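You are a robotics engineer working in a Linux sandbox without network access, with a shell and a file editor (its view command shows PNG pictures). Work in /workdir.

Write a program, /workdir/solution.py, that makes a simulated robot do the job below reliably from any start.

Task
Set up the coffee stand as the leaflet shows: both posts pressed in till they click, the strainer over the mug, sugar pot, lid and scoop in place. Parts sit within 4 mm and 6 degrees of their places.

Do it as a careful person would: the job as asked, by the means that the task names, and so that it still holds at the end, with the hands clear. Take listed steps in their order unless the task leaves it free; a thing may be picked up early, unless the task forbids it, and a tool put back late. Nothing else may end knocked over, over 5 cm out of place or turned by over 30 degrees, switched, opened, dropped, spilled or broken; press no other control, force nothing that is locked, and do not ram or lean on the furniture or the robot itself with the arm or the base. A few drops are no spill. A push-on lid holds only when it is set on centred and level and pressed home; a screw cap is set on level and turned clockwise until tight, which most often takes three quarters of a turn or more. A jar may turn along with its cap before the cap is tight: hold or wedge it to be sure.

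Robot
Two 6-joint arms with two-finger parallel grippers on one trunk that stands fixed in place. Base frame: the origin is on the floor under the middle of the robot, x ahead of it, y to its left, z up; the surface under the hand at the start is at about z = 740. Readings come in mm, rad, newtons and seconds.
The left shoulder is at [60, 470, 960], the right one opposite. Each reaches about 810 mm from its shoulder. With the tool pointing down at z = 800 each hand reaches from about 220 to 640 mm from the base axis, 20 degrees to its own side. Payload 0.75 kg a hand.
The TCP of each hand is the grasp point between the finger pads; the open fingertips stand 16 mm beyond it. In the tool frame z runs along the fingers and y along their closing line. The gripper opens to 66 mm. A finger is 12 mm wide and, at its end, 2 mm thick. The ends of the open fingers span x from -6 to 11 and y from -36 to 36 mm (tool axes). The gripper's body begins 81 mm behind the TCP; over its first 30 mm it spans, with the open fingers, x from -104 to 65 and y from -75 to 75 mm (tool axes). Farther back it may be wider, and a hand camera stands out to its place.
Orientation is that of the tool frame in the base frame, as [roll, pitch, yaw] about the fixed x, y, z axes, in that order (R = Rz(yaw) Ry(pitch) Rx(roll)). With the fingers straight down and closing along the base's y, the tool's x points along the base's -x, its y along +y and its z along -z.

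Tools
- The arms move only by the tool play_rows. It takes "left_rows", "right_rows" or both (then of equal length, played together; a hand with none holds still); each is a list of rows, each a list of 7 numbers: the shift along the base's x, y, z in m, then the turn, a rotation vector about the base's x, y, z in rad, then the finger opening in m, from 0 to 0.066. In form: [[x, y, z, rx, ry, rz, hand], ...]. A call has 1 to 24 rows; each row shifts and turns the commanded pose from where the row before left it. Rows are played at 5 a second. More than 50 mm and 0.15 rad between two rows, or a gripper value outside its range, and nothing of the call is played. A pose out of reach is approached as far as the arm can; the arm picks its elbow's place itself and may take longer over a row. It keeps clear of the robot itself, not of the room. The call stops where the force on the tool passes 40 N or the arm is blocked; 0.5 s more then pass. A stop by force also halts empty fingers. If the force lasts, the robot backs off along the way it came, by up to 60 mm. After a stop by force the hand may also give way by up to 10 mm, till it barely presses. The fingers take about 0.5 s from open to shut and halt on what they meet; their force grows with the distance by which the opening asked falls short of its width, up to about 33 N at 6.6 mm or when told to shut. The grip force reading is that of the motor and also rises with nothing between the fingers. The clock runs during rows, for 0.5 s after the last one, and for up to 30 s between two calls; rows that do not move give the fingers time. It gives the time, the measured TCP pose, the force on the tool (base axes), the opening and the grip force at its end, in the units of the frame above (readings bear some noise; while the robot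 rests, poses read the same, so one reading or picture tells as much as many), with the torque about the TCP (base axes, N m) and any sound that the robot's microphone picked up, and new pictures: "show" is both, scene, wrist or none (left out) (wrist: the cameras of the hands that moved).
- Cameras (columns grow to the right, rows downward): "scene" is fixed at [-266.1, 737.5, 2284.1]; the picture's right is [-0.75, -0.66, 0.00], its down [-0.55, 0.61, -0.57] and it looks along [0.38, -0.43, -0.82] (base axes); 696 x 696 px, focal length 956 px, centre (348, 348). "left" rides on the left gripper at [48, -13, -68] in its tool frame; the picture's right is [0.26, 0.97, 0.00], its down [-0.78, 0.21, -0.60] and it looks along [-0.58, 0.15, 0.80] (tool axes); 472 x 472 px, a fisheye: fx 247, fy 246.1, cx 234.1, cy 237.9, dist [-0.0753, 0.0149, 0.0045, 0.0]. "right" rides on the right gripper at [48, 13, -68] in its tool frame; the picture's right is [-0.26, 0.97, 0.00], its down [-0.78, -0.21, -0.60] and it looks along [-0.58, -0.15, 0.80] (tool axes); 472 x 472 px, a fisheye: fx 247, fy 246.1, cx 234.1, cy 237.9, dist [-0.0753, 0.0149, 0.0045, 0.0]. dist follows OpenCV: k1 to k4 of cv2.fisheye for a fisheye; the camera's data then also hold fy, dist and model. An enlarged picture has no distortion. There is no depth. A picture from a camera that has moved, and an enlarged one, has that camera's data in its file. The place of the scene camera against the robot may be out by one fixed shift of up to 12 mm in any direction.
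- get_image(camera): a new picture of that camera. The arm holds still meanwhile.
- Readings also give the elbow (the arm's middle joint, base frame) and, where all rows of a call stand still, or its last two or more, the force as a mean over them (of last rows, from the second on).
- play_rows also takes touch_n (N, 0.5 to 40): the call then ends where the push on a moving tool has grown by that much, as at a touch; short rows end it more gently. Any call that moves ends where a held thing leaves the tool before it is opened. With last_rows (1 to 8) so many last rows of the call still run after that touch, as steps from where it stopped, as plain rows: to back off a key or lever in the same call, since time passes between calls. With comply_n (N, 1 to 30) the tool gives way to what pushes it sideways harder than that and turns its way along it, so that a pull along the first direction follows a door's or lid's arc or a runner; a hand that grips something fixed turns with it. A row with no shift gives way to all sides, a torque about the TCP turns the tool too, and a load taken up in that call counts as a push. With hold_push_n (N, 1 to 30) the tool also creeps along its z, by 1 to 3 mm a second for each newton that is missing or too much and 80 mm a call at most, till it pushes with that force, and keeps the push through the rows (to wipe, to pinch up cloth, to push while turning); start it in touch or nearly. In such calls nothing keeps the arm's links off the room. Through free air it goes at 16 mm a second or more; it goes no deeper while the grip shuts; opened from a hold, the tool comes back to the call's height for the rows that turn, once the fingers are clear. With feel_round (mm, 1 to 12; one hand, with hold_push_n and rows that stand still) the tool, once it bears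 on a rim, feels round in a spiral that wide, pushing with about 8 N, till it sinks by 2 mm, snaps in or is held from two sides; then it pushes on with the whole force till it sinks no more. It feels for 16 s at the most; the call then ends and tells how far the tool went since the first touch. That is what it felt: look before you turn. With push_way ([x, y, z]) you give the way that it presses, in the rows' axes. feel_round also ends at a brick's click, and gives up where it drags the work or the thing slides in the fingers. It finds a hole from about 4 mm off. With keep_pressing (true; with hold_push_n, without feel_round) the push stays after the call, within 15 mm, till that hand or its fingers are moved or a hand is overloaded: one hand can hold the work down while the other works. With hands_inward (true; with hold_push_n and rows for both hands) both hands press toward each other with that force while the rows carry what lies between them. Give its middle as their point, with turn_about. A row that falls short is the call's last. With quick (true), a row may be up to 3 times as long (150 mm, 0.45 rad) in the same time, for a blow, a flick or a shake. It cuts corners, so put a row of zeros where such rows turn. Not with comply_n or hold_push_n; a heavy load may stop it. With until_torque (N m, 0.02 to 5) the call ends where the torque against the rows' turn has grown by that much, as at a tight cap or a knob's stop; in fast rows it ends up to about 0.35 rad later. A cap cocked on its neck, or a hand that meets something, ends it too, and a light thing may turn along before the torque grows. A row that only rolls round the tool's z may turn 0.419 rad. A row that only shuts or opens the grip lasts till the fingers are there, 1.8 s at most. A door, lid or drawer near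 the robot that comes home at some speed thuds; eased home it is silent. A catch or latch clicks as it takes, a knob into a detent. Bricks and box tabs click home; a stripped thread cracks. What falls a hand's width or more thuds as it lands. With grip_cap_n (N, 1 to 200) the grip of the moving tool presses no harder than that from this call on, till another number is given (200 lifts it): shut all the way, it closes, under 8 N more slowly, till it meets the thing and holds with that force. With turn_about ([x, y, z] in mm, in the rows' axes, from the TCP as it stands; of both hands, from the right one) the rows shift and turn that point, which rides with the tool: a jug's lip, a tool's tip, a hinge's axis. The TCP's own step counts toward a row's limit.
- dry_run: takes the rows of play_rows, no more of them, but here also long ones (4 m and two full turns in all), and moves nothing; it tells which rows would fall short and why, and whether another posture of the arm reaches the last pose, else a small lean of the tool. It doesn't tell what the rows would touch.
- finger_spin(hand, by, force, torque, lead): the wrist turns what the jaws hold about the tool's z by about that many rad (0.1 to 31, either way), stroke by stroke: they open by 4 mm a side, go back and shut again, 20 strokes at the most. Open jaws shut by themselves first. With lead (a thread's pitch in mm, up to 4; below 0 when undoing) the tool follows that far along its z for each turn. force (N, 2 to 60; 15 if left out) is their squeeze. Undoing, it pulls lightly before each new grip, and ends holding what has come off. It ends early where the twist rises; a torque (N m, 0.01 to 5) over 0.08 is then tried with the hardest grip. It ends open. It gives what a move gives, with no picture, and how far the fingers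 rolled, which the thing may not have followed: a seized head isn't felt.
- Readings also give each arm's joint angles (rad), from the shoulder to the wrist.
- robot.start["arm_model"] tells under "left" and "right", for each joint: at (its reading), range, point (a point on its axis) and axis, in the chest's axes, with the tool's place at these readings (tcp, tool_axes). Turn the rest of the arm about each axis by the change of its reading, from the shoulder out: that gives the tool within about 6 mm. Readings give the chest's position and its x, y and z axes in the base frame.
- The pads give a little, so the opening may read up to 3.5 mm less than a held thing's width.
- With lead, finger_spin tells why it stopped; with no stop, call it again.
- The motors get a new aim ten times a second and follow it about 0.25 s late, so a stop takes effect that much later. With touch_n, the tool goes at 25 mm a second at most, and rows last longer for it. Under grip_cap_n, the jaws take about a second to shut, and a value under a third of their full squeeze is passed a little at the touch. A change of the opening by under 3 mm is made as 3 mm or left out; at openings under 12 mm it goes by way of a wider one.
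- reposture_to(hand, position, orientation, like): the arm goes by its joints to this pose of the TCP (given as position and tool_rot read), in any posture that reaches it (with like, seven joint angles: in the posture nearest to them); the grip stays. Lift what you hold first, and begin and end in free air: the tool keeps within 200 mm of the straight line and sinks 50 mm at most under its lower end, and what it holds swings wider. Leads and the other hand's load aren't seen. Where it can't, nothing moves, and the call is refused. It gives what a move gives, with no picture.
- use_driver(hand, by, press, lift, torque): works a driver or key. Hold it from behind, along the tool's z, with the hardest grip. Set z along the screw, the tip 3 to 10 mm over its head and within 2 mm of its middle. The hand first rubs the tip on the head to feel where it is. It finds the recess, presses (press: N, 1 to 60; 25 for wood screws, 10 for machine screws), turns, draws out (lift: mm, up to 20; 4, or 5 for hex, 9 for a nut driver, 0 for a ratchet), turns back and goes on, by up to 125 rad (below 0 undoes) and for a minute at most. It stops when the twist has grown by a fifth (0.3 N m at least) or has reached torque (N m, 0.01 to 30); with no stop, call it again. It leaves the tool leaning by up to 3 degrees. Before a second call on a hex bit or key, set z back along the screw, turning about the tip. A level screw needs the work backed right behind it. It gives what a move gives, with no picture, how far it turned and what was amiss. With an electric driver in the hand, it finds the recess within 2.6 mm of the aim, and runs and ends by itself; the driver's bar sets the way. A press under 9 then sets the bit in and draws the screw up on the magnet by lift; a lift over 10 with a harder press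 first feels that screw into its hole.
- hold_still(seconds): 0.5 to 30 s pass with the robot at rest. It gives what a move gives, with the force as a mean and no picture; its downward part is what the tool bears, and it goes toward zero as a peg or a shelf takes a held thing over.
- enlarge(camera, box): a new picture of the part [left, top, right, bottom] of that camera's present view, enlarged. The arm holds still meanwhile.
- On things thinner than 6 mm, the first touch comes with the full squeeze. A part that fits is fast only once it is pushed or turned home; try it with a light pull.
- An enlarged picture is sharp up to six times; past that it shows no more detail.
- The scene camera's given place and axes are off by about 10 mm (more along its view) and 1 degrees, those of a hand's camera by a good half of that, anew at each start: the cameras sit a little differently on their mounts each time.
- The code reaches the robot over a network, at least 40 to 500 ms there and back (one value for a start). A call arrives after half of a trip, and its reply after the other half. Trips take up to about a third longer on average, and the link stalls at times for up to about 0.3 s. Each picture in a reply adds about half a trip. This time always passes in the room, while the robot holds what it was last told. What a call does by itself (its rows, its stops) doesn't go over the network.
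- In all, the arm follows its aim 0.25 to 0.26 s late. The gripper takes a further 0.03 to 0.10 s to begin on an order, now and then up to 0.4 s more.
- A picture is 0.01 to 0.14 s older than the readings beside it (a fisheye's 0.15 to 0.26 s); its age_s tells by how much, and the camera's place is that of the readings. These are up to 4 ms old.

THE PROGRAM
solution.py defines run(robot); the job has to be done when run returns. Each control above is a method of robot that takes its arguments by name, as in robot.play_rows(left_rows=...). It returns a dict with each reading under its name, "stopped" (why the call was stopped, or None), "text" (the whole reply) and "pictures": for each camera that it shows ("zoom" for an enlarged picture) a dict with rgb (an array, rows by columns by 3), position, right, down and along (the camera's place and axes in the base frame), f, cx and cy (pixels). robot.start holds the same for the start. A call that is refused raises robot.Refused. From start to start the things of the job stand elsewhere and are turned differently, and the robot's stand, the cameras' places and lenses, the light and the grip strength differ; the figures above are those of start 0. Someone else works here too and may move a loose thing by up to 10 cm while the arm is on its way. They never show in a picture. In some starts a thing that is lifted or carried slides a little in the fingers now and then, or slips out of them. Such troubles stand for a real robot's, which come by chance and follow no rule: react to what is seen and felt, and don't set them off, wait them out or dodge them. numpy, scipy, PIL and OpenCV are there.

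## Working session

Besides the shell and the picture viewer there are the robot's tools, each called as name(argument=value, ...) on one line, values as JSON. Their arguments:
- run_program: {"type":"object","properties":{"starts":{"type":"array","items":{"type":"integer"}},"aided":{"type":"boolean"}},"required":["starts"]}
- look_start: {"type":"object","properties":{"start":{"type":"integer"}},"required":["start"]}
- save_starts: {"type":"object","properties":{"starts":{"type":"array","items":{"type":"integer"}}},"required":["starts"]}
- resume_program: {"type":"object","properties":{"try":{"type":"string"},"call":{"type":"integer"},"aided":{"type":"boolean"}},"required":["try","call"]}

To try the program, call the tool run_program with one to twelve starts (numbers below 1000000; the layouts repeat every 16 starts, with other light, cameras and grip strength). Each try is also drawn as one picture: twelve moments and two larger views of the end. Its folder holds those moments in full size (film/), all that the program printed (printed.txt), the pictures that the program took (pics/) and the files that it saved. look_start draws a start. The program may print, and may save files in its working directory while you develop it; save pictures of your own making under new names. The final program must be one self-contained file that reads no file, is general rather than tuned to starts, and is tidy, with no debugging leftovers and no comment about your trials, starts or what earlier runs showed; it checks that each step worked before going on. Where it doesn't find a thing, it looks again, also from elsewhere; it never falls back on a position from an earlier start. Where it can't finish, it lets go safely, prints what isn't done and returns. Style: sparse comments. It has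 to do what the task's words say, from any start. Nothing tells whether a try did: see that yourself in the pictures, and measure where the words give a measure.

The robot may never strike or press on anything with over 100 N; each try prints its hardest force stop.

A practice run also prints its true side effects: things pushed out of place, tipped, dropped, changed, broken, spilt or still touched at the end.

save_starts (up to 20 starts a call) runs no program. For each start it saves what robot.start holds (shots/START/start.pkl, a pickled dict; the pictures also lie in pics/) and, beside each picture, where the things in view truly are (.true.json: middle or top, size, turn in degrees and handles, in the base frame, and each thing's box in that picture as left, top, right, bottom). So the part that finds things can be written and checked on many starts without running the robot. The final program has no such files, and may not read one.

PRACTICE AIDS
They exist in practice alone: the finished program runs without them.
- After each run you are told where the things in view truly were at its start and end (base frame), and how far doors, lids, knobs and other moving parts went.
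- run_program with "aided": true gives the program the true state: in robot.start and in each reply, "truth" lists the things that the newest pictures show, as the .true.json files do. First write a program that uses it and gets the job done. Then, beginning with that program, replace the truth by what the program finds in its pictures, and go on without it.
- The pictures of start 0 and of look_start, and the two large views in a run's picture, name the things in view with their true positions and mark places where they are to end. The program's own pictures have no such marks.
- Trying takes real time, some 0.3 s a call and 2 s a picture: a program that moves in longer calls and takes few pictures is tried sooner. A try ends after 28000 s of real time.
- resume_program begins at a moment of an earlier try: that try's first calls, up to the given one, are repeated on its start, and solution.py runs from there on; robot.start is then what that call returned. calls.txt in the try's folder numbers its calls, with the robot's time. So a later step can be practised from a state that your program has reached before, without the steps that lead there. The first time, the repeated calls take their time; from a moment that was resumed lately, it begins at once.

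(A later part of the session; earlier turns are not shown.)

```bash
cd /workdir && cat src/h_job.py | sed -n 1,420p
```

```text
# ---------------------------------------------------------------- the job

# Where the left hand stands to look over the table: x, y, z, heading, lean and roll. The right one mirrors it.
LOOKOUTS = [(300, 400, 1070, 0, -5, 0), (510, 390, 1040, -25, 5, 25), (450, 150, 1020, -20, 0, -10), (270, 130, 1040, -45, -8, 10)]
FURTHER_LOOKOUTS = [(580, 260, 1000, 10, 15, 0), (540, 520, 1020, -50, 0, 0), (330, 0, 990, -20, 15, 0), (300, 330, 1020, -90, 0, 30)]
# Shifts for new tries at a hole: along the line of sight, where a picture tells least, and across it.
ASIDE = np.array([(0, 0, 0), (0, 0, 0), (-1.6, 0, 0), (1.6, 0, 0), (0, 1.3, 0), (0, -1.3, 0), (-3.3, 0, 0), (3.3, 0, 0)])


class Stuck(Exception):
    """A step cannot be done."""


class NoRoute(Stuck):
    """No chain of carries leads there, as things stand."""


class Job:
    def __init__(self, robot):
        self.arms = [Arm(robot, side) for side in ("left", "right")]
        self.world = World(self.arms)
        self.shunned, self.troubles = [], {}

    @contextlib.contextmanager
    def attempt(self):
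        """Ends at a setback, which the next attempt is to make good."""
        try:
            yield
        except Setback as setback:
            note("SETBACK", setback)
            if isinstance(setback, Lost):
                self.forget(setback.thing)

    def lookout(self, arm, place):
        x, y, z, heading, lean, roll = place
        R = rot_z(-arm.sign * heading * DEG) @ rot_y(-lean * DEG) @ DOWN @ rot_z(arm.sign * roll * DEG)
        return arm.solve(pose(R, (x, -arm.sign * y, z)))

    def finger_view(self, arm):
        return arm.shoot(apply(arm.tool, [p for side in (1, -1) for p in finger_corners(arm.opening, side, -8, 30)]))

    def survey(self):
        """Looks over the table from above, calibrating each camera by its fingers on the way."""
        w, views = self.world, []
        for arm in self.arms * 2:
            if np.abs(arm.q - PARK).max() > 0.1:
                with self.attempt():
                    arm.send([arm.aim + arm.inverse(shifted(arm.read, max(0.0, 1060 - arm.read[2, 3]) * Z)) - arm.q])
                with self.attempt():
                    arm.resync(PARK)
        for arm in self.arms:
            wide, close = [], []
            for k, place in enumerate(LOOKOUTS):
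                arm.grip = 30 if k == 1 else OPEN
                arm.go(np.linspace(arm.q, self.lookout(arm, place), 8)[1:], rest=4)
                wide.append(arm.shoot())
                if k < 2:
                    close.append(self.finger_view(arm))
            arm.go(np.linspace(arm.q, PARK, 8)[1:])
            balance_white(arm, wide)
            for view in close:
                view.develop()
                w.sight_fingers(view)
            views += wide
        w.find_all(views)

    # ------------------------------------------------------------ going and looking

    def park(self, arm):
        if np.abs(arm.q - PARK).max() > 0.1:
            arm.go(find_way(self.world, arm, PARK), rest=0)
            arm.resync(PARK)

    def travel(self, arm, T):
        q = arm.solve(T)
        if not within(q):
            raise Setback("the %s arm cannot reach that far" % arm.side)
        self.park(self.arms[arm is self.arms[0]])
        arm.go(find_way(self.world, arm, q), 30 if arm.held else 40, 4)
        self.world.drift(arm)

    def above(self, arm, T, heights):
        """The first of these heights over T that the arm reaches with room to spare."""
        room = self.world.room()
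        for height in heights:
            U = shifted(T, height * Z)
            if np.isfinite(strain(arm, U)) and room.hand_gap(arm, arm.solve(U), arm.grip) > 8:
                return U
        return T

    def frame(self, arm, *clouds, margin=8.0):
        P = np.vstack(clouds)
        return arm.shoot(np.vstack([P + d for d in np.vstack([np.eye(3), -np.eye(3)]) * margin]))

    def check_scene(self, view, *but):
        """Looks anew for each thing in the view that is not where it was."""
        w = self.world
        for thing in w.known(*but, w.leaflet, w.beaker):
            if not thing.holder and view.inside(view.project(thing.middle), 25) and w.sight(view, thing) is False:
                if thing.quality < 0.3 and not thing.support:
                    w.look_for(thing, [view], thing.middle, 1.3)

    def forget(self, thing):
        """Gives up a thing's place, or the belief that it is in the hand."""
        arm = thing.holder
        if thing.T is not None:
            thing.last = Spot(thing.pose)
        thing.T = thing.holder = thing.support = None
        thing.depth, thing.astray = 0.0, thing in self.world.parts
        if arm:
            arm.held = None
            with contextlib.suppress(Setback):
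                arm.set_grip(thing.grip.opening, 3)
                arm.glide(arm.tool @ pose(p=-thing.grip.standoff * Z))

    def stands(self):
        """The free hands' lookouts."""
        return [(arm, arm.tool_at(self.lookout(arm, place))) for arm in self.arms for place in LOOKOUTS + FURTHER_LOOKOUTS
                if not arm.held]

    def seats(self, thing):
        """The holes and recesses that may have caught a lost part."""
        w, goal = self.world, thing.goal
        seats = [goal] if goal and all(guide.T is not None for guide in goal.guides) else []
        return seats + (w.sockets(w.base, w.block) if thing.kind in (POST, SCOOP) else [])

    def search(self, thing):
        """Looks over the table for a thing whose place is not known. A part has to be seen close up from two sides."""
        w, stands, close = self.world, self.stands(), []
        inquiry = Inquiry(w, thing, self.seats(thing))
        point = apply(thing.last.T, thing.kind.mid) if thing.last else np.array([500, 0, TABLE_Z])
        while stands:
            arm, T = stands.pop(np.argmin([oversight(T, point) for _, T in stands]))
            with self.attempt():
                arm.grip = OPEN
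                self.travel(arm, T)
                view = arm.shoot()
                self.check_scene(view)
                if thing not in w.parts:
                    if w.look_for(thing, [view], least=1.2):
                        return
                elif inquiry.consider([view], False):
                    close = [self.frame(arm, apply(inquiry.guess[0], thing.kind.hull), margin=22)] + close[:2]
                    votes = sorted(inquiry.consider(close, True) + [0, 0])
                    if votes[-2] > (0.3 if len(stands) > 11 else 0.2):
                        thing.astray = True
                        return inquiry.conclude(close)
                    if votes[-1] > 0.3:
                        point = apply(inquiry.guess[0], thing.kind.mid)
        thing.last = None

    def locate(self, *needed):
        """Searches for these things, where they are not known, and for whatever has gone missing."""
        for thing in self.world.things:
            if thing.T is None and (thing.last or thing in needed):
                self.search(thing)
            if thing.T is None and thing in needed:
                raise Stuck("the %s is nowhere to be seen" % thing.name)

    def watch(self, arm, thing, margin):
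        """A close look at a thing that is about to be taken."""
        w, before = self.world, thing.T
        view = self.frame(arm, thing.cloud, margin=margin)
        if thing is w.scoop and not thing.support and margin > 5:
            w.turn_over(view, thing)
        seen = w.sight(view, thing, least=0.5 if margin > 5 else 0.35)
        if seen is False and (thing.support or not w.look_for(thing, [view, arm.shoot()], thing.middle, 1.25)):
            raise Lost(thing)
        if seen and thing.kind.handle:
            w.aim_handle(thing, [view])
        change = between(before, thing.T)
        if thing.snug and margin > 5:
            raise Replan("the %s is in its place after all" % thing.name)
        if norm(change[:3]) > 25 or (thing.kind.fold and norm(change[3:]) > 0.25):
            raise Replan("the %s lies elsewhere" % thing.name)

    def watch_held(self, arm, view):
        """Updates where the held thing sits in the fingers."""
        w, thing = self.world, arm.held
        for slack, gate in ((0.15, 12), (1.5, 30), (12, 40)):
            w.slacken(thing, slack * np.array([0.4, 0.08, 0.5, 0.004, 0.015, 0.005]))
            if w.sight(view, thing, gate=gate) is not False:
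                break

    # ------------------------------------------------------------ taking and leaving

    def take(self, thing, leg):
        """Brings the fingers round the thing, guided by the hand's camera, and shuts them."""
        w, arm, grip = self.world, leg.arm, leg.grip
        local = inv(thing.T) @ leg.pick

        def target(back):
            return thing.T @ local @ pose(p=-back * Z)

        arm.grip = grip.opening
        self.travel(arm, self.above(arm, target(grip.standoff), (80, 55, 30)))
        self.check_scene(arm.shoot(), thing)
        self.watch(arm, thing, 20)
        self.travel(arm, target(grip.standoff))
        self.watch(arm, thing, 8)
        try:
            arm.settle(target(grip.standoff), near=1.5, tilt=0.03)
            arm.glide(target(7), touch_n=15)
            self.watch(arm, thing, 5)
            arm.settle(target(5), near=1.2, tilt=0.05)
            arm.close_in(target(0))
            if norm(between(arm.tool, target(0))[:3]) > 2:
                arm.close_in(target(-0.5))
            note("  at", between(arm.tool, target(0))[:3], arm.force)
            arm.set_grip(0, 5)
            if abs(arm.opening - grip.width + 1) > 4 or arm.opening < 0.3:
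                raise Setback("the fingers shut to %.0f mm on the %s" % (arm.opening, thing.name))
        except Setback:
            arm.set_grip(grip.opening, 3)
            arm.glide(arm.tool @ pose(p=-grip.standoff * Z))
            raise
        if thing.rest is HANGING:
            w.put(w.beaker, flat_pose(*thing.T[:2, 3], TABLE_Z), (1, 1, 1, 0.01, 0.01, 0.01), BEAKER.rests[0], by=arm)
        T = inv(arm.tool) @ thing.T
        T[1, 3] -= (T @ local)[1, 3]
        w.put(thing, T, np.full(6, 1e-3), holder=arm)
        w.slacken(thing, (1.3, 0.7, 1.3, 0.04, 0.035, 0.04))
        arm.held, arm.width, thing.grip = thing, arm.opening, grip

    def pick(self, thing, leg):
        arm, lift = leg.arm, Spot(thing.T, None, thing.depth).lift
        self.take(thing, leg)
        thing.depth = 0.0
        arm.glide(shifted(arm.tool, lift * Z), 8)
        self.watch_held(arm, self.frame(arm, thing.cloud))

    def place(self, thing, leg):
        w, arm, spot = self.world, leg.arm, leg.spot
        twist = inv(spot.T) @ leg.drop @ thing.T

        def target(up):
            return shifted(spot.T @ twist, up * Z) @ inv(thing.T)

        def look(wide=False):
            ring = apply(spot.T, [(x, y, spot.depth) for x in (-40, 40) for y in (-40, 40)])
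            low = thing.cloud[thing.cloud[:, 2] < thing.cloud[:, 2].min() + (70 if thing.kind is POST else 110)]
            view = arm.shoot() if wide else self.frame(arm, low, ring)
            self.watch_held(arm, view)
            for guide in spot.guides:
                if w.sight(view, guide) is False and wide and guide.quality < 0.3 and guide in (w.base, w.block):
                    raise Lost(guide)

        self.travel(arm, self.above(arm, target(spot.lift), (30, 15)))
        if spot.support:
            look(True)
            look()
            if isinstance(spot, Stroke):
                return self.draw(arm, thing, spot, target, look)
            if spot.depth > 20:
                arm.settle(target(spot.depth + 9), thing.T[:3, 3], 1.5)
                look()
            self.insert(arm, thing, spot, target, look)
        else:
            view = arm.shoot()
            self.check_scene(view)
            self.watch_held(arm, self.frame(arm, thing.cloud))
            low = max(-0.5, -headroom(target(0), arm.opening)[0])
            arm.settle(target(low + 4.5), thing.T[:3, 3], 2.0, 0.025)
            arm.close_in(target(low), thing.T[:3, 3])
        self.let_go(arm, spot)

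    def insert(self, arm, thing, spot, target, look):
        """Lowers the held thing into its spot. Where it stands up on the rim, it is lifted and tried a little aside."""
        def height():
            return thing.pose[2, 3] - spot.T[2, 3]

        entry, tilt = min(spot.depth, 20), 0.012 if thing.kind is YOKE else 0.025
        sight = (thing.pose - arm.tool @ arm.camera)[:2, 3]
        for aside in ASIDE @ rot_z(math.atan2(sight[1], sight[0])).T:
            arm.settle(shifted(target(entry + 9), aside), thing.T[:3, 3], 3.0, tilt)
            look()
            for up in (5.5, 3):
                arm.close_in(shifted(target(entry + up), aside), thing.T[:3, 3], 0.7)
                note("  stair", height() - entry, (thing.pose[:3, 3] - spot.T[:3, 3] - aside)[:2])
            look()
            foot = thing.T[:3, 3]
            if norm((thing.pose[:3, 3] - spot.T[:3, 3] - aside)[:2]) > 0.9:
                arm.close_in(shifted(target(entry + 1.7), aside), foot, 0.7)
                note("  stair", height() - entry, (thing.pose[:3, 3] - spot.T[:3, 3] - aside)[:2])
            arm.close_in(shifted(target(entry - 5), aside), foot)
            note("entry", height() - entry, (thing.pose[:3, 3] - spot.T[:3, 3])[:2], arm.force)
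            if height() < entry - 2.3:
                down = shifted(target(0), (thing.pose[:3, 3] - spot.T[:3, 3]) * [1, 1, 0])
                arm.follow(arm.line(shifted(down, -1.5 * Z)), 4, 2)
                note("down", height(), arm.force)
                if height() > 2.2 and thing.kind is STRAINER:
                    arm.close_in(down, foot)
                elif height() > 2.2 and thing.kind is not POST:
                    arm.press(down, foot, -6 * Z)
                    note("pressed", height(), arm.force)
                if height() < (5.5 if thing.kind in (POST, STRAINER) else 2.8):
                    break
            if thing.fast:
                break
            arm.inch(foot, (entry + 9 - height()) * Z)
        else:
            arm.glide(shifted(arm.tool, 15 * Z))
            raise Setback("the %s does not go in" % thing.name)
        if spot.clicks and not thing.fast:
            self.push_home(arm, thing, down, (11, 16, 22))
        arm.relax()
        look()
        note("seen", between(spot.T, thing.pose) * [1, 1, 1, 57, 57, 57])

    def push_home(self, arm, post, T, forces):
        """Presses the post in with growing force till it clicks, or slides in the fingers."""
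        for force in forces:
            stopped = arm.press(T, post.T[:3, 3], -force * Z)
            note("press", force, arm.tool[2, 3] - T[2, 3], arm.force, stopped, post.fast)
            if post.fast or stopped or arm.tool[2, 3] < T[2, 3] - 5:
                break

    def draw(self, arm, post, stroke, target, look):
        """Lowers the post's foot behind a thing and pulls that along."""
        w, thing, foot, way = self.world, stroke.support, post.T[:3, 3], unit(stroke.pull)
        arm.settle(target(10), foot, 2.0, 0.025)
        look()
        for up in (4, 0):
            arm.close_in(target(up), foot, 0.7)
        start = post.pose[:3, 3]
        arm.follow(arm.line(shifted(target(0), stroke.pull)), 5, 3, touch_n=20)
        note("drawn", post.pose[:3, 3] - start, post.pose[2, 3] - TABLE_Z, arm.force)
        drawn = max(0.0, (post.pose[:3, 3] - start) @ way - 10)
        w.put(thing, shifted(thing.T, way * drawn), (8, 8, 1, 0.01, 0.01, 0.3), thing.rest, by=arm)
        arm.glide(shifted(arm.tool, 30 * Z - 10 * way), 8)
        w.look_for(thing, [self.frame(arm, thing.cloud, margin=35)], thing.middle, 1.25)

    def let_go(self, arm, spot):
        w, thing = self.world, arm.held
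        T, grip = thing.pose, thing.grip
        arm.held = None
        arm.set_grip(grip.opening, 4)
        thing.depth, thing.astray = spot.depth, not spot.support and spot.rest is None
        doubt = np.array([1, 1, 1, 0.03, 0.03, 0.04]) * (1 + 2 * thing.astray)
        w.put(thing, spot.T if thing.fast else T, doubt, spot.rest, support=spot.support, by=arm)
        thing.level()
        arm.glide(arm.tool @ pose(p=-grip.standoff * Z), 8, 4)
        view = self.frame(arm, thing.cloud, margin=25)
        for guide in spot.guides:
            w.sight(view, guide)
        if spot.support and not thing.fast:
            thing.T = spot.settled(thing.T)
            thing.seat = inv(spot.support.T) @ thing.T
        if w.sight(view, thing) is False and not thing.fast:
            raise Lost(thing)

    def press_again(self, post):
        """Presses on the shoulder of a post that stands in its hole but has not clicked."""
        w = self.world
        leg = find_route(w, w.room(post), post, [post.goal], [], self.shunned, pin_grips() + grips_of(POST))
        if not leg:
            raise NoRoute("no hand gets at the post to press it")
        self.shunned.append((leg.arm, leg.pick))
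        self.take(post, leg)
        self.push_home(leg.arm, post, shifted(leg.arm.tool, -3 * Z), (13, 19, 25, 31))
        leg.arm.relax()
        self.watch_held(leg.arm, self.frame(leg.arm, post.cloud))
        self.let_go(leg.arm, post.goal)

    # ------------------------------------------------------------ routes

    def stops(self, thing, room):
        """Where the thing may wait between two grips."""
        w, upset = self.world, thing.astray and thing.rest is None
        stops = table_spots(w, thing, room, thing.kind.rests + thing.kind.falls * upset)
        if thing.kind is STRAINER and w.beaker.T is not None:
            stops += Spot(pose(p=BEAKER_TOP * Z), w.beaker, SOCK).turns(0)
        if thing.kind is POST:
            stops += w.sockets(w.base, w.block)
        if thing.kind is SCOOP:
            stops += [turn for spot in w.sockets(w.base, w.block) for turn in spot.turns(0.5)[::2]]
        return stops

    def plan(self, thing, goals, without=()):
        """The first leg of a route to one of the goals, or None."""
        room = self.world.room(thing, *without)
        route = functools.partial(find_route, self.world, room, thing, shunned=self.shunned)
        leg = route(goals, [])
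        if not goals or (leg and leg.cost < REGRIP + 0.3 + min(goal.toll for goal in goals)):
            return leg
        stops = self.stops(thing, room)
        if thing.kind.fold == 1 and thing.goal in goals:
            stops += thing.goal.turns(0)
        upset = thing.astray and thing.goal in goals and tilt_of(thing.pose) > 100 * DEG
        brinks = table_spots(self.world, thing, room, thing.kind.brinks * upset)
        for gap in (2.5, -3) if thing.tight or thing.holder else (2.5,):
            leg = route(goals, stops, least_gap=gap) or leg or (route(brinks, stops, least_gap=gap) if brinks else None)
            if leg:
                return leg
        return None

    def carry(self, thing, goals):
        """Takes the thing to one of the goals, by as many legs and new tries as that needs."""
        for tried in range(16):
            with self.attempt():
                self.locate(thing, *(guide for goal in goals for guide in goal.guides))
                if thing.fast or (tried and any(goal.holds(thing) for goal in goals)):
                    return
                leg, held = self.plan(thing, goals), bool(thing.holder)
                if not leg:
                    raise NoRoute("no hand can bring the %s there" % thing.name)
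                try:
                    (self.place if held else self.pick)(thing, leg)
                except Setback as setback:
                    if not isinstance(setback, (Replan, Lost)):
                        self.shunned.append((leg.arm, leg.drop if held else leg.pick))
                    raise
                if held and leg.spot in goals:
                    return
        raise Stuck("the %s did not get there" % thing.name)

    def places_aside(self, other, leg):
        """The stops at which the other thing leaves the leg's route free."""
```

```bash
cd /workdir && sed -n 420,600p src/h_job.py
```

```text
        """The stops at which the other thing leaves the leg's route free."""
        return [spot for spot in self.stops(other, self.world.room(other)) if leg.passes(apply(spot.T, other.kind.cloud))]

    def make_room(self, thing):
        """Moves one or two other loose parts aside, if that opens a route for the thing."""
        ends = thing.middle, thing.goal.T[:3, 3]
        gaps = {part: min(norm((part.middle - end)[:2]) for end in ends) for part in self.world.parts
                if part is not thing and part.T is not None and not part.done and not part.fast}
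        loose = sorted((part for part in gaps if gaps[part] < 320), key=gaps.get)[:4]
        if not loose or not self.plan(thing, [thing.goal], loose):
            return False
        for group in [*itertools.combinations(loose, 1), *itertools.combinations(loose, 2)]:
            leg = self.plan(thing, [thing.goal], group)
            for other in group if leg else ():
                places = self.places_aside(other, leg) if not leg.passes(other.cloud) else []
                if places and self.plan(other, places):
                    self.carry(other, places)
                    return True
        return False

    def rake(self, thing):
        """Draws a thing that no hand can take into reach, with a loose post for a rake."""
        w = self.world
        if thing.cloud[:, 2].min() > TABLE_Z + 5 or self.plan(thing, self.stops(thing, w.room(thing))):
            return False
        goals = strokes(w, thing)
        legs = {post: self.plan(post, goals) for post in w.posts if post is not thing and post.T is not None and not post.fast}
        post = min(filter(legs.get, legs), key=lambda post: legs[post].cost, default=None)
        if post:
            self.carry(post, goals)
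            leg = self.plan(thing, [thing.goal])
            self.carry(post, (leg and self.places_aside(post, leg)) or w.sockets(w.block, w.base))
        return bool(post)

    def open_route(self, thing):
        """Moves other parts aside, failing that lets the hand pass closer, and failing that rakes."""
        if self.make_room(thing):
            return True
        tight, thing.tight = thing.tight, True
        return not tight or self.rake(thing)

    def set_down(self):
        """Frees the hands: to a proper stop if they can, else onto whatever lies below."""
        for arm in self.arms:
            if arm.held:
                with contextlib.suppress(Stuck):
                    self.carry(arm.held, self.stops(arm.held, self.world.room()))
            if arm.held:
                room, P = self.world.room(), arm.held.cloud
                drop = (P[:, 2] - np.maximum(room.heights[room.cells(P)], TABLE_Z)).min()
                with self.attempt():
                    arm.glide(shifted(arm.tool, -max(0, min(drop, *headroom(arm.tool, arm.opening))) * Z), 8)
            if arm.held:
                self.forget(arm.held)

    # ------------------------------------------------------------ the steps

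    def steps(self):
        """The leaflet's steps, as a part and its goal."""
        w, floor, left = self.world, BASE_TOP - RECESS, self.arms[0].shoulder
        yield w.mug, Spot(flat_pose(*MUG_SPOT, floor), w.base, RECESS)
        yield w.pot, Spot(flat_pose(*POT_SPOT, floor), w.base, RECESS)
        yield w.lid, Spot(flat_pose(0, 0, POT_TOP - LID_PLUG), w.pot, LID_PLUG)
        yield w.scoop, Spot(flat_pose(*SCOOP_SPOT, BASE_TOP - SCOOP_HOLE), w.base, SCOOP_HOLE)
        self.locate(w.base)
        holes, posts = [Spot(flat_pose(*hole, BASE_TOP - PEG), w.base, PEG, clicks=True) for hole in POST_SPOTS], list(w.posts)
        for hole in sorted(holes, key=lambda hole: -norm(hole.T[:3, 3] - left)):
            posts.sort(key=lambda post: (not hole.holds(post, 8), any(other.holds(post, 8) for other in holes),
                                         np.inf if post.T is None else norm(post.middle - left)))
            yield posts.pop(0), hole
        yield w.yoke, Bridge(w.base, w.posts)
        yield w.strainer, Cradle(w.base, w.yoke)

    def finish(self, thing):
        """Works at one step till the part is seen in its place."""
        for tried in range(8):
            with self.attempt():
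                self.locate(thing, *thing.goal.guides)
                if thing.snug or (thing.done and tried > 2):
                    return
                try:
                    if thing.goal.clicks and not thing.fast and thing.goal.holds(thing, 6):
                        self.press_again(thing)
                    else:
                        self.carry(thing, [thing.goal])
                except NoRoute:
                    if thing.holder:
                        self.set_down()
                    elif not self.open_route(thing):
                        raise
        if not thing.done:
            raise Stuck("it would not stay in its place")

    def inspect(self):
        """Looks at the stand with each hand, and gives up the place of a part that neither sees there."""
        w = self.world
        misses = {part: 0 for part in w.parts if part.done}
        for arm in self.arms if misses else ():
            with self.attempt():
                arm.grip = OPEN
                self.travel(arm, min((T for other, T in self.stands() if other is arm), key=lambda T: oversight(T, w.base.middle)))
                view = self.frame(arm, w.base.cloud, *(part.cloud for part in misses), margin=15)
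                w.sight(view, w.base)
                for part in misses:
                    seen = w.sight(view, part)
                    misses[part] += -1 if seen else seen is False and part.quality < 0.3
        for part in misses:
            if misses[part] > 0:
                self.forget(part)

    def work(self):
        self.survey()
        for _ in range(3):
            for thing, goal in self.steps():
                thing.goal = goal
                ready = all(guide.fast or guide.goal.holds(guide, 6) for guide in goal.guides if guide.goal)
                if ready and not thing.done and not any(part.support is thing for part in self.world.parts if thing.T is not None):
                    try:
                        self.finish(thing)
                        note("=====", thing.name)
                    except Stuck as stuck:
                        note("=====", thing.name, stuck)
                        self.troubles[thing] = stuck
                        self.set_down()
            self.inspect()
            if all(part.done for part in self.world.parts):
                return

    def withdraw(self):
        self.set_down()
        for arm in self.arms * 2:
            with self.attempt():
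                self.park(arm)


def oversight(T, point):
    """How far a point lies from the middle of what a hand at the lookout T sees."""
    return norm((apply(T, (-80, 0, 280)) - point)[:2])


def run(robot):
    job = Job(robot)
    try:
        job.work()
    except (Setback, Stuck) as trouble:
        print("Stopped:", trouble)
    job.withdraw()
    for part in job.world.parts:
        if not part.done:
            print("Not done: the %s (%s)" % (part.name, job.troubles.get(part, "it was not seen in its place")))
```

```bash
cd /workdir && cat src/f_world.py
```

```text
# ---------------------------------------------------------------- what is where

ARM_DOUBT = np.r_[np.array([1.0, 0.9, 0.9, 2, 2, 2.2]) * DEG, 5, 5, 5, np.full(3, 0.45 * DEG)]
LYING, FALLEN, LEANING = (8, 8, 1, 0.01, 0.01, 0.2), (8, 8, 2, 0.08, 0.08, 0.2), (13, 13, 13, 0.22, 0.22, 0.22)
HANGING = pose(p=(0, 0, TABLE_Z + BEAKER_TOP))
TABLE_TONE = np.array([130, 160, 173])


class Thing:
    """A part or an obstacle. T is its pose in the room or, while it is held, in the tool's frame."""

    def __init__(self, name, kind, slot):
        self.name, self.kind, self.slot = name, kind, slice(slot, slot + 6)
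        self.T, self.rest, self.holder = None, None, None
        self.support, self.seat, self.depth, self.grip = None, None, 0.0, None
        self.last, self.goal, self.quality = None, None, 0.0
        self.fast, self.astray, self.tight = False, False, False

    @property
    def pose(self):
        return self.holder.tool @ self.T if self.holder else self.T

    @property
    def middle(self):
        return apply(self.pose, self.kind.mid)

    @property
    def cloud(self):
        return apply(self.pose, self.kind.cloud)

    @property
    def done(self):
        return bool(self.goal) and self.goal.holds(self, 6 if self.fast else 3.5) and self.fast == self.goal.clicks

    @property
    def snug(self):
        return self.done and self.goal.holds(self, 6, 3.5)

    def level(self):
        """Lays it on its rest, which fixes its height and tilt."""
        if self.rest is not None:
            self.T = flat_pose(*self.T[:2, 3], 0, yaw_of(self.T @ inv(self.rest))) @ self.rest


class World:
    """A Kalman filter over both arms' calibration and the poses of all things."""

    def __init__(self, arms):
        self.arms = arms
        kinds = dict(base=BASE, leaflet=LEAFLET, block=BLOCK, beaker=BEAKER, rest=REST, mug=MUG, pot=POT, lid=LID,
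                     scoop=SCOOP, post_a=POST, post_b=POST, yoke=YOKE, strainer=STRAINER)
        self.things = [Thing(name, kind, 24 + 6 * k) for k, (name, kind) in enumerate(kinds.items())]
        vars(self).update({thing.name: thing for thing in self.things})
        self.parts, self.posts = self.things[5:], [self.post_a, self.post_b]
        self.P = np.diag(np.r_[ARM_DOUBT, ARM_DOUBT, np.ones(6 * len(kinds))] ** 2)

    def known(self, *but):
        return [thing for thing in self.things if thing.T is not None and thing not in but]

    @contextlib.contextmanager
    def supposing(self):
        """Undoes afterwards all that is learnt meanwhile."""
        states = [(owner, dict(vars(owner))) for owner in (self, *self.arms, *self.things)]
        self.P = self.P.copy()
        yield
        for owner, state in states:
            vars(owner).update(state)

    def room(self, *but):
        return Room(np.vstack([PLATFORM.cloud] + [thing.cloud for thing in self.known(*but) if not thing.holder]))

    def tie(self, index, H, sigmas):
        """Makes these states follow H times the others, give or take sigmas."""
        rows = H @ self.P
        own = rows @ H.T + np.diag(np.square(sigmas))
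        self.P[index], self.P[:, index] = rows, rows.T
        self.P[index, index] = own

    def put(self, thing, T, doubt=(3, 3, 3, 0.03, 0.03, 0.05), rest=None, holder=None, support=None, by=None):
        """Sets a pose anew; the doubt counts against its support, or against the arm by which it is known."""
        thing.T, thing.rest, thing.holder, thing.support = T, rest, holder, support
        thing.seat = inv(support.T) @ T if support else None
        H = np.zeros((6, len(self.P)))
        if support:
            H[:, support.slot] = np.eye(6)
            H[:3, support.slot][:, 3:] = np.cross(np.eye(3), T[:3, 3] - support.T[:3, 3]).T
        elif by:
            first = 12 * self.arms.index(by)
            H[:, first:first + 6] = by.jacobian(by.q, T[:3, 3])
        self.tie(thing.slot, H, doubt)

    def slacken(self, thing, by):
        """Leaves room for a thing to have shifted and turned: a held one between the pads."""
        A = np.eye(6)
        A[:3, 3:] = np.cross(np.eye(3), thing.T[:3, 3] * bool(thing.holder)).T
        self.P[thing.slot, thing.slot] += A @ np.diag(np.square(by)) @ A.T

    def loosen(self, thing, by=(0.4, 0.4, 0.4, 0.004, 0.004, 0.004)):
        """Leaves room for the arm's own small errors, which change from one posture to the next."""
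        if thing.support and thing.support.T is not None:
            play = 0.06 if thing.kind is SCOOP and thing.depth == PEG else 0.01
            T = thing.goal.settled(thing.T) if thing.done else thing.support.T @ thing.seat
            self.put(thing, T, (1, 1, 0.5, play, play, 0.03), thing.rest, support=thing.support)
        self.P[thing.slot, thing.slot] += np.diag(np.square(by))
        if thing.rest is not None:
            thing.level()
            self.tie(slice(thing.slot.start + 2, thing.slot.start + 5), np.zeros((3, len(self.P))), [0.7, 0.004, 0.004])

    def drift(self, arm):
        first = 12 * self.arms.index(arm)
        self.P[first:first + 6, first:first + 6] += np.diag(np.square([0.001, 0.0015, 0.0015, 0.002, 0.002, 0.002]))

    def reseat(self):
        for thing in self.known():
            if thing.support and thing.support.T is not None:
                thing.T = thing.support.pose @ thing.seat

    def slopes(self, view, thing, point):
        """How the thing's pose against the camera changes with the filter's state."""
        H = np.zeros((6, len(self.P)))
        first, R = 12 * self.arms.index(view.arm), view.tool[:3, :3]
        if thing and not thing.holder:
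            H[:, first:first + 6] = -view.arm.jacobian(view.q, point)
        H[:3, first + 6:first + 9] = -R
        H[:, first + 9:first + 12] = -np.vstack([np.cross(R.T, point - view.eye).T, R])
        if thing:
            H[:, thing.slot] = np.kron(np.eye(2), R if thing.holder else np.eye(3))
        return H

    def absorb(self, H, S, change, cov):
        gain = self.P @ H.T @ np.linalg.inv(S)
        self.P = self.P - gain @ (S - cov) @ gain.T
        self.P = (self.P + self.P.T) / 2
        step = gain @ change
        for arm, x in zip(self.arms, step[:24].reshape(2, 12)):
            arm.offsets, arm.camera = arm.offsets + x[:6], nudged(arm.camera, x[6:])
        for thing in self.known():
            thing.T = nudged(thing.T, step[thing.slot])

    def scenery(self, view, *but):
        """The bodies that may hide a thing or show behind it."""
        bodies = [(fingers(round(view.opening, 1)), view.tool), (PLATFORM.shape, np.eye(4))]
        for thing in self.known(*but):
            if not thing.holder or thing.holder is view.arm:
                bodies.append((thing.kind.shape, view.tool @ thing.T if thing.holder else thing.T))
        return bodies

    def sight_fingers(self, view):
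        """Calibrates the camera's place on the hand."""
        view.locate()
        H = self.slopes(view, None, view.tool[:3, 3])
        S = H @ self.P @ H.T + np.diag(np.square([0.15, 0.15, 0.15, 0.004, 0.004, 0.004]))
        tips, fits = fingers(round(view.opening, 1), 0, 30), []
        depth = math.sqrt(view.T[:3, 2] @ S[:3, :3] @ view.T[:3, 2])
        for k in (-1.6, -0.8, 0, 0.8, 1.6) if depth > 1 else (0,):
            T = shifted(view.tool, view.T[:3, 2] * k * depth)
            if depth > 1:
                T = slide(view, tips, T, [], 4 * depth)[0]
            for reaches in ((14, 8), (5, 3)):
                fit = refine(view, tips, T, view.tool, S, [(fingers(round(view.opening, 1), 30), T)], reaches)
                T = fit.T
            fits.append(fit)
        fit = max(fits, key=lambda f: f.quality)
        if fit.quality > 0.45:
            self.absorb(H, S, between(view.tool, fit.T), fit.cov)
        return fit.quality

    def predict(self, view, thing):
        """Where the view should show the thing, the slopes of that, and its covariance."""
        view.locate()
        T = view.tool @ thing.T if thing.holder else thing.T
        H = self.slopes(view, thing, T[:3, 3])
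        sight = apply(T, thing.kind.mid) - view.eye
        blur = norm(sight) / view.f
        floor = np.diag(np.square(np.r_[np.full(3, 0.05 + 0.2 * blur), np.full(3, (0.1 + 0.3 * blur) / thing.kind.radius)]))
        floor[:3, :3] += np.outer(sight, sight) * ((0.2 + 0.3 * blur) / thing.kind.radius) ** 2
        return T, H, H @ self.P @ H.T + floor

    def match(self, view, thing, starts=()):
        """The best fit of the thing near where it is expected."""
        T, _, S = self.predict(view, thing)
        others = self.scenery(view, thing)
        scale = view.f / max(30.0, (apply(T, thing.kind.mid) - view.eye) @ view.T[:3, 2])
        doubt = math.sqrt(np.trace(S[:3, :3]) / 2 + np.trace(S[3:, 3:]) * norm(thing.kind.mid) ** 2 / 3)
        starts = list(starts) or [T]
        if doubt * scale > 4:
            starts.append(slide(view, thing.kind.shape, starts[0], others, 3 * doubt)[0])
        reaches = (22, 12, 7, 4) if doubt * scale > 8 else (12, 7, 4) if doubt * scale > 2 else (7, 4, 3)
        fits = [refine(view, thing.kind.shape, start, T, S, others, reaches) for start in starts]
        return max(fits, key=lambda f: f.quality * min(1.0, f.cover / 25))

    def sight(self, view, thing, starts=(), least=0.5, gate=40):
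        """Takes in what the view shows of the thing. True: seen. False: not where it was. None: hidden."""
        if not thing.holder:
            self.loosen(thing)
        fit = self.match(view, thing, starts)
        if fit.quality < 0.8 and fit.cover >= 12 and not starts and not thing.fast:
            before, level, far = self.P.copy(), thing.rest is not None, 14 if fit.quality < 0.5 and thing is self.base else 3
            self.slacken(thing, (far, far, 1, 0.005, 0.005, 0.06) if level else (2, 2, 2, 0.04, 0.04, 0.06))
            second = self.match(view, thing)
            if second.quality > max(fit.quality + 0.12, 0.6) and second.cover > 0.7 * fit.cover:
                fit = second
            else:
                self.P = before
        thing.quality = fit.quality
        thing.fit = fit  # dbg
        if fit.cover < 12:
            return None
        T, H, S = self.predict(view, thing)
        change = between(T, fit.T)
        if change @ np.linalg.solve(S, change) > gate:
            if thing.holder or fit.quality < 0.85 or fit.cover < 40:
                return False
            self.P[thing.slot, thing.slot] += np.outer(change, change)
            T, H, S = self.predict(view, thing)
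        if fit.quality < least:
            return False
        self.absorb(H, S, change, fit.cov)
        if thing.support and thing.support.T is not None:
            thing.seat = inv(thing.support.T) @ thing.T
        elif thing.astray and thing.rest is None and not thing.holder:
            self.ground(thing)
        self.reseat()
        return True

    def ground(self, thing):
        """A fallen thing that comes near the table touches it."""
        lowest = thing.cloud[thing.cloud[:, 2].argmin()]
        if lowest[2] < TABLE_Z + 11:
            H = np.zeros((1, len(self.P)))
            H[0, thing.slot] = np.r_[Z, np.cross(lowest - thing.T[:3, 3], Z)]
            S = H @ self.P @ H.T + 0.3
            share = S / (S + 1.5)
            self.absorb(H, S, share[0] * (TABLE_Z - lowest[2]), (1 - share) * S)

    def turn_over(self, view, thing):
        """Lays a lying thing the other side up if the view shows it so."""
        def turn():
            thing.T, thing.rest = (None if T is None else T @ pose(rot_z(PI)) for T in (thing.T, thing.rest))

        plain = self.match(view, thing)
        turn()
        if plain.cover < 60 or self.match(view, thing).quality < plain.quality + 0.15:
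            turn()

    def aim_handle(self, thing, views):
        """Turns a round thing so that its handle lies where the views show it, and tells how plain that is."""
        yaws = wrap(np.arange(72) * 5 * DEG)
        spine = np.vstack([apply(part.at, np.outer([0.4, 1, 1.6], part.mid)) for part in thing.kind.handle])
        spine = np.vstack([spine @ rot_z(yaw).T for yaw in yaws])
        score = np.zeros(len(yaws))
        for view in views:
            T = self.predict(view, thing)[0]
            P = apply(T, spine)
            uv, far = view.project(P), np.linalg.norm(P - view.eye, axis=1)
            clear = cast([(thing.kind.shape[:1], T)] + self.scenery(view, thing), view.eye, unit(P - view.eye))[0] > far - 2
            ij = np.clip(uv.astype(int), 0, view.size - 1)
            value = (view.score(uv, thing.kind.handle[0].paint[0]) - 0.3) * clear * view.inside(uv)
            value *= np.where(value > 0, self.unexplained(view, thing)[ij[:, 1], ij[:, 0]], 1)
            score += value.reshape(len(yaws), -1).mean(1)
        score = (2 * score + np.roll(score, 1) + np.roll(score, -1)) / 4
        if score.max() > score[0] + 0.12:
            thing.T = thing.T @ pose(rot_z(yaws[score.argmax()]))
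            thing.seat = inv(thing.support.T) @ thing.T if thing.support else None
            axis = np.r_[0, 0, 0, thing.T[:3, 2]]
            self.P[thing.slot, thing.slot] += np.outer(axis, axis) * 0.1 ** 2
        return score.max()

    def unexplained(self, view, thing):
        """For each pixel, how far no known thing accounts for it (0 to 1)."""
        view.locate()
        grid = np.arange(2, view.size, 4.0)
        uv = np.stack(np.meshgrid(grid, grid), -1).reshape(-1, 2)
        bodies = self.scenery(view, thing)
        _, paint, _, owner = cast(bodies, view.eye, view.rays(uv))
        ground = view.on_plane(uv, TABLE_Z + 20)
        blind = (owner == 0) | (owner == 1) | (np.abs(ground[:, 0] - 560) > 440) | (np.abs(ground[:, 1] + 50) > 720)
        blind |= np.isin(owner, [k for k, (shape, _) in enumerate(bodies) if shape is LEAFLET.shape])

        def spread(mask):
            mask = cv2.dilate(mask.reshape(len(grid), -1).astype(np.uint8), np.ones((3, 3), np.uint8))
            return cv2.resize(mask, (view.size, view.size), interpolation=cv2.INTER_NEAREST)

        taken = spread(blind).astype(np.float32)
        for p in set(paint[owner > 1]):
            suits = view.S[..., p] if p != STEEL else 1 - view.S[..., [WOOD, PINE, RED]].max(-1)
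            taken = np.maximum(taken, spread((paint == p) & (owner > 1)) * cv2.dilate(suits, np.ones((3, 3), np.uint8)))
        return 1 - taken

    def candidates(self, view, thing, rests, near=None, count=3):
        """The best few poses, all unlike, at which the thing's colours lie on unexplained pixels, as (score, pose)."""
        if not rests:
            return []
        kind, free, found, best = thing.kind, self.unexplained(view, thing), [], []
        mask = cv2.morphologyEx((view.S[..., kind.paint] * free > 0.5).astype(np.uint8), cv2.MORPH_CLOSE, np.ones((5, 5)))
        _, _, stats, centres = cv2.connectedComponentsWithStats(mask)
        for k, rest in itertools.product(np.argsort(-stats[1:, 4])[:5] + 1, rests):
            spot = view.on_plane(centres[k:k + 1], apply(rest, kind.mid)[2])[0]
            span = kind.radius * view.f / norm(spot - view.eye) / (unit(spot - view.eye) @ view.T[:3, 2]) ** 2
            if 0.03 * span ** 2 + 15 < stats[k, 4] < 25 * span ** 2 and (near is None or norm((spot - near)[:2]) < 200):
                found += correlate(view, free, kind, rest, spot, kind.yaws(rest, 15), span, stats[k])
        for score, T in sorted(found, key=lambda c: -c[0]):
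            if len(best) < count and all((np.abs(between(T, U)) > [12, 12, 12, 0.5, 0.5, 0.5]).any() for _, U in best):
                best.append((score, T))
        return best

    def find(self, thing, views, rest, near, least, doubt=LYING):
        """Searches the views for the thing lying so, and takes the best find that scores over least into the filter."""
        best, level = (least, None, None), rest if doubt is LYING else None
        for view in views:
            for score, T in self.candidates(view, thing, [rest], near):
                if score + 0.95 > best[0]:
                    with self.supposing():
                        self.put(thing, T, doubt, level)
                        fit = self.match(view, thing)
                    best = max(best, (score + fit.quality * min(1.0, fit.cover / 30), fit.T, view), key=lambda b: b[0])
            if best[0] > 1.62:
                break

        def take_in():
            self.put(thing, T, (40, 40, *doubt[2:]), level)
            return self.sight(first, thing, [T], 0.35)

        _, T, first = best
        with self.supposing():
            found = first and take_in()
        if found:
            take_in()
            for view in views:
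                if view is not first and self.trusts(view, thing):
                    self.sight(view, thing)
            if thing.kind.handle:
                self.aim_handle(thing, views)
        return bool(found)

    def trusts(self, view, thing):
        """A view that is hardly calibrated yet has to show most of the thing, or the fit may slide along an edge."""
        if np.trace(self.predict(view, thing)[2][:3, :3]) < 12 ** 2:
            return True
        fit = self.match(view, thing)
        return fit.quality > 0.8 and fit.length > 3.5 * thing.kind.radius

    def find_seated(self, thing, views, spots):
        """Tries each of the spots for the thing, and takes it to be in the one that fits best."""
        def seat(spot):
            self.put(thing, spot.T, (1, 1, 1, 0.02, 0.02, 0.1), support=spot.support)
            thing.depth = spot.depth
            fits = [self.match(view, thing) for view in views]
            return sum(f.quality * f.cover for f in fits) / (10 + sum(f.cover for f in fits))

        with self.supposing():
            scores = [seat(spot) for spot in spots]
        note("  seated", thing.name, np.round(scores, 2).tolist())
        if max(scores, default=0) > 0.62:
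            seat(spots[np.argmax(scores)])
        return max(scores, default=0) > 0.62

    def sockets(self, *supports):
        """The free holes of the peg block and of the base that take a post."""
        spots = [Spot(flat_pose(x, 0, BLOCK_TOP - PEG), self.block, PEG) for x in BLOCK_SPOTS]
        spots += [Spot(flat_pose(*hole, BASE_TOP - PEG), self.base, PEG, 0.5) for hole in POST_SPOTS]
        feet = [thing.T[:3, 3] for thing in self.known() if thing.kind in (POST, SCOOP) and not thing.holder]
        return [spot for spot in spots if spot.support in supports and spot.support.T is not None
                and all(norm(spot.T[:3, 3] - foot) > 15 for foot in feet)]

    def look_for(self, thing, views, near=None, least=1.0):
        """Searches the views for a thing that lies as things of its kind do at first."""
        if thing is self.leaflet:
            return self.find_leaflet(views)
        if thing.astray and thing.rest is None:
            return False
        if thing.kind is POST:
            return self.find_seated(thing, views, self.sockets(self.block))
        if thing is self.strainer:
            return self.find_in_beaker(views, near, least)
        return self.find(thing, views, thing.kind.rests[0], near, least, (8, 8, 8, 0.15, 0.15, 0.2) if thing is self.yoke else LYING)

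    def find_in_beaker(self, views, near, least):
        """The beaker's bare steel hardly shows, so it is found by the strainer that hangs in it."""
        self.beaker.T, before = None, self.beaker.T
        found = self.find(self.strainer, views, HANGING, near, least)
        self.beaker.T = before
        if found:
            self.hang_strainer()
        return found

    def hang_strainer(self):
        self.put(self.beaker, flat_pose(*self.strainer.T[:2, 3], TABLE_Z))
        self.strainer.depth = SOCK

    def find_all(self, views):
        """Searches the views for all that is not known yet, the big things first."""
        for thing in (self.base, self.leaflet, self.block, self.post_a, self.post_b, self.yoke, self.strainer, self.pot,
                      self.lid, self.mug, self.rest, self.scoop):
            if thing.T is None:
                self.look_for(thing, views)

    def find_leaflet(self, views):
        """Tries the tent card at all places along the back of the table, for where blue gives way to its white face."""
        def contrast(place, gap):
            rim = [((-130, y, 0), (0.44, 0, 0.9), -X) for y in range(-195, 196, 26)]
            rim += [((130 * (u - 1), 210 * side, 266 * u), -side * Y, side * Y) for u in (0.05, 0.15, 0.3) for side in (1, -1)]
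            edge, inward, outward = np.array(rim).transpose(1, 0, 2)
            P, turn = np.array([edge + gap * inward, edge + gap * outward]), place[:, 2, None, None]
            P = np.stack([place[:, 0, None, None] + P[..., 0] * np.cos(turn) - P[..., 1] * np.sin(turn),
                          place[:, 1, None, None] + P[..., 0] * np.sin(turn) + P[..., 1] * np.cos(turn),
                          TABLE_Z + P[..., 2] + 0 * turn], -1)
            total = 0
            for view, warmth in zip(views, warmths):
                uv = view.project(P)
                ij = np.clip(uv.astype(int), 0, view.size - 1)
                value = np.where(view.inside(uv), warmth[ij[..., 1], ij[..., 0]], np.nan)
                total = total + np.nansum((value[:, 0] - value[:, 1]) * (view.score(uv[:, 0], WHITE) + 0.2), 1)
            return total

        warmths, best = [], np.array([870, 50, 0])
        for view in views:
            view.locate()
            L, a, b = np.moveaxis(tones(view.rgb), -1, 0)
            warmths.append(np.where(L > -0.9, step_up(a - b, -0.3, -0.05), np.nan))
        for counts, step, gap in (((8, 18, 8), (16, 25, 0.07), 20), ((5, 5, 5), (4, 6, 0.015), 7)):
            places = best + np.array(list(itertools.product(*(range(-n, n + 1) for n in counts)))) * step
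            scores = contrast(places, gap)
            best = places[scores.argmax()]
        self.leaflet.worth = scores.max()  # dbg
        if scores.max() > 4:
            self.put(self.leaflet, flat_pose(*best[:2], TABLE_Z, best[2]), rest=LEAFLET.rests[0])
        return self.leaflet.T is not None


class Inquiry:
    """Finds out from several views how a lost part has come to rest: in one of the spots, on the table or anyhow.

    A guess is a pose with its doubt."""

    def __init__(self, world, thing, spots):
        self.world, self.thing, self.spots, self.guess = world, thing, spots, None
        self.rests = thing.kind.rests + [HANGING] * (thing is world.strainer)

    def spot_at(self, T):
        return next((spot for spot in self.spots if norm((spot.T - T)[:3, 3]) < 5 and tilt_of(T) < 0.2), None)

    def rest_at(self, T):
        return next((rest for rest in self.rests if rest[2, :3] @ T[2, :3] > 0.997 and abs(rest[2, 3] - T[2, 3]) < 3), None)

    def share_sunk(self, T):
        """How much of the thing would be within the table, the base or the peg block."""
        P = apply(T, self.thing.kind.cloud)
        sunk = P[:, 2] < TABLE_Z - 4
        for solid in {self.world.base, self.world.block}.intersection(self.world.known()):
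            Q = apply(inv(solid.T), P)
            sunk |= (np.abs(Q - solid.kind.mid) < np.ptp(solid.kind.hull, axis=0) / 2 - 3).all(1)
        return sunk.mean()

    def colour_gain(self, view):
        """By how much the colours within the thing's outline suit it better than what lies behind it."""
        thing = self.thing
        P = thing.cloud[::len(thing.kind.cloud) // 400 + 1]
        uv, rays, others = view.project(P), unit(P - view.eye), self.world.scenery(view, thing)
        _, paint, _, owner = cast([(thing.kind.shape, thing.T)] + others, view.eye, rays)
        gain = view.score(uv, paint) - view.score(uv, cast(others, view.eye, rays)[1])
        return (gain * view.inside(uv) * (owner == 0)).mean()

    def weigh(self, guess, views):
        """Fits a guess to the views. Gives its merit, how strongly each view speaks for it, and the bettered guess."""
        w, thing, votes = self.world, self.thing, {}
        with w.supposing():
            w.put(thing, *guess)
            for view in views * min(2, len(views)):
                fit = w.match(view, thing)
                T, H, S = w.predict(view, thing)
                change = between(T, fit.T)
                surprise = min(50.0, change @ np.linalg.solve(S, change))
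                if fit.quality > 0.3 and fit.cover > 12 and surprise < 50:
                    w.absorb(H, S, change, fit.cov)
                    w.slacken(thing, (0.7, 0.7, 0.7, 0.005, 0.005, 0.005))
                edges = (fit.quality - 0.3 - surprise / 200) * fit.length / (5 * thing.kind.radius)
                votes[view] = edges + 0.5 * self.colour_gain(view)
            T = thing.T
        credit = 0.07 if self.spot_at(T) else 0.07 * (self.rest_at(T) is not None) - self.share_sunk(T)
        return np.mean(list(votes.values())) + credit, list(votes.values()), (T, guess[1])

    def guesses(self, view, close):
        w, thing, kind = self.world, self.thing, self.thing.kind
        heading = rot_z(yaw_of(thing.last.T)) if thing.last else np.eye(3)
        found = [(pose(R, spot.T[:3, 3]), (1.5, 1.5, 1, 0.05, 0.05, 0.15)) for spot in self.spots
                 for R in [spot.T[:3, :3], heading][:1 + bool(kind.fold)] if view.inside(view.project(spot.T[:3, 3]))]
        raised = [shifted(rest, BASE_TOP * Z) for rest in kind.rests + kind.falls]
        for rests, doubt in ((self.rests, LYING), (kind.falls, FALLEN), (raised, LEANING), (kind.leanings * close, LEANING)):
            found += [(T, doubt) for _, T in w.candidates(view, thing, rests)]
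        return found

    def consider(self, views, close):
        """Keeps the guess that suits the views best, new ones being drawn from the first. Gives the views' votes."""
        def ranked(guesses, views):
            return sorted((self.weigh(guess, views) for guess in guesses), key=lambda result: -result[0])

        results = ranked(self.guesses(views[0], close) + [self.guess] * bool(self.guess), views[:1])
        if results and close:
            results = ranked([guess for _, _, guess in results[:5]] + [self.guess] * bool(self.guess), views)
            (T, doubt), mid = results[0][2], self.thing.kind.mid
            twins = [(T @ pose(rotv(PI * axis), mid) @ pose(p=-mid), doubt) for axis in (X, Y, Z)]
            results = sorted(results + ranked(twins, views), key=lambda result: -result[0])
        self.results = results  # dbg
        merit, votes, guess = results[0] if results else (-1, [], None)
        self.guess = guess if merit > 0 else self.guess
        return votes if merit > 0 else []

    def conclude(self, views):
        w, thing, T = self.world, self.thing, self.guess[0]
        if thing is w.yoke and T[2, 2] < 0:
            T = T @ pose(rotv(PI * X), YOKE_TOP * Z)
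        spot, rest, room = self.spot_at(T), self.rest_at(T), w.room()
        w.put(thing, T, (2, 2, 2, 0.05, 0.05, 0.05), None if spot else rest, support=spot and spot.support)
        P = thing.cloud
        buried = (room.heights[room.cells(P)] - P[:, 2]).max()
        thing.depth = spot.depth if spot else min(buried, SOCK) * (buried > 12 and rest is None)
        if thing.rest is HANGING:
            w.hang_strainer()
        for view in views:
            w.sight(view, thing)
        if thing.kind.handle:
            w.aim_handle(thing, views)


def correlate(view, free, kind, rest, spot, yaws, span, blob):
    """Slides the kind's picture, at each yaw, over a blob and gives the best place for each."""
    cell = max(1.0, span / 18)
    half, home = 23, view.project(spot)
    reach = int(min(22, max(blob[2:4]) / 2 / cell * 0.6 + 6 + 10 * (blob[4] < 0.3 * span ** 2)))
    grid = np.arange(-half - reach, half + reach + 1) * cell
    uv = home + np.stack(np.meshgrid(grid, grid), -1)
    ij = np.clip(uv.astype(int), 0, view.size - 1)
    valid = (free[ij[..., 1], ij[..., 0]] * view.inside(uv, 0)).astype(np.float32)
    S = view.S[ij[..., 1], ij[..., 0]]
    D, found = view.rays(uv[reach:-reach, reach:-reach].reshape(-1, 2)), []

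    size = (fft.next_fast_len(len(grid), True),) * 2
    spectra = fft.rfft2(np.moveaxis(np.dstack([S, np.ones_like(valid)]), -1, 0) * valid, size)

    def total(*terms):
        product = sum(spectrum * fft.rfft2(mask.astype(np.float32), size).conj() for spectrum, mask in terms)
        return fft.irfft2(product, size)[:2 * reach + 1, :2 * reach + 1]

    for yaw in yaws:
        T = pose(rot_z(yaw) @ rest[:3, :3])
        T[:3, 3] = spot - T[:3, :3] @ kind.mid
        _, paint, _, owner = cast([(kind.shape, T)], view.eye, D)
        paint = np.where(owner == 0, paint, -1).reshape(2 * half + 1, -1)
        inside = (paint >= 0).astype(np.uint8)
        if inside.sum() < 10:
            continue
        ring = cv2.dilate(inside, np.ones((5, 5), np.uint8)) - inside
        score = total(*[(1.6 * spectra[p] - 0.6 * spectra[-1], paint == p) for p in set(paint[paint >= 0])])
        score /= 0.3 * inside.sum() + 0.7 * total((spectra[-1], inside))
        _, best, _, corner = cv2.minMaxLoc(score - total((spectra[kind.paint], ring)) / ring.sum())
        there = view.on_plane([home + (np.array(corner) - reach) * cell], spot[2])[0]
        found.append((best, shifted(T, there - spot)))
    return found


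def balance_white(arm, views):
    """Scales the camera's colours so that the table has its usual tone."""
    pixels = np.vstack([view.raw[:view.size // 2:4, ::4].reshape(-1, 3) for view in views]).astype(np.float32)
    blue = pixels[(pixels[:, 2] > 1.12 * pixels[:, 0]) & (pixels[:, 2] > 0.92 * pixels[:, 1]) & (pixels[:, 1] > 60)]
    if len(blue) > 500:
        arm.white = TABLE_TONE / np.median(blue, 0)
    for view in views:
        view.develop()
```

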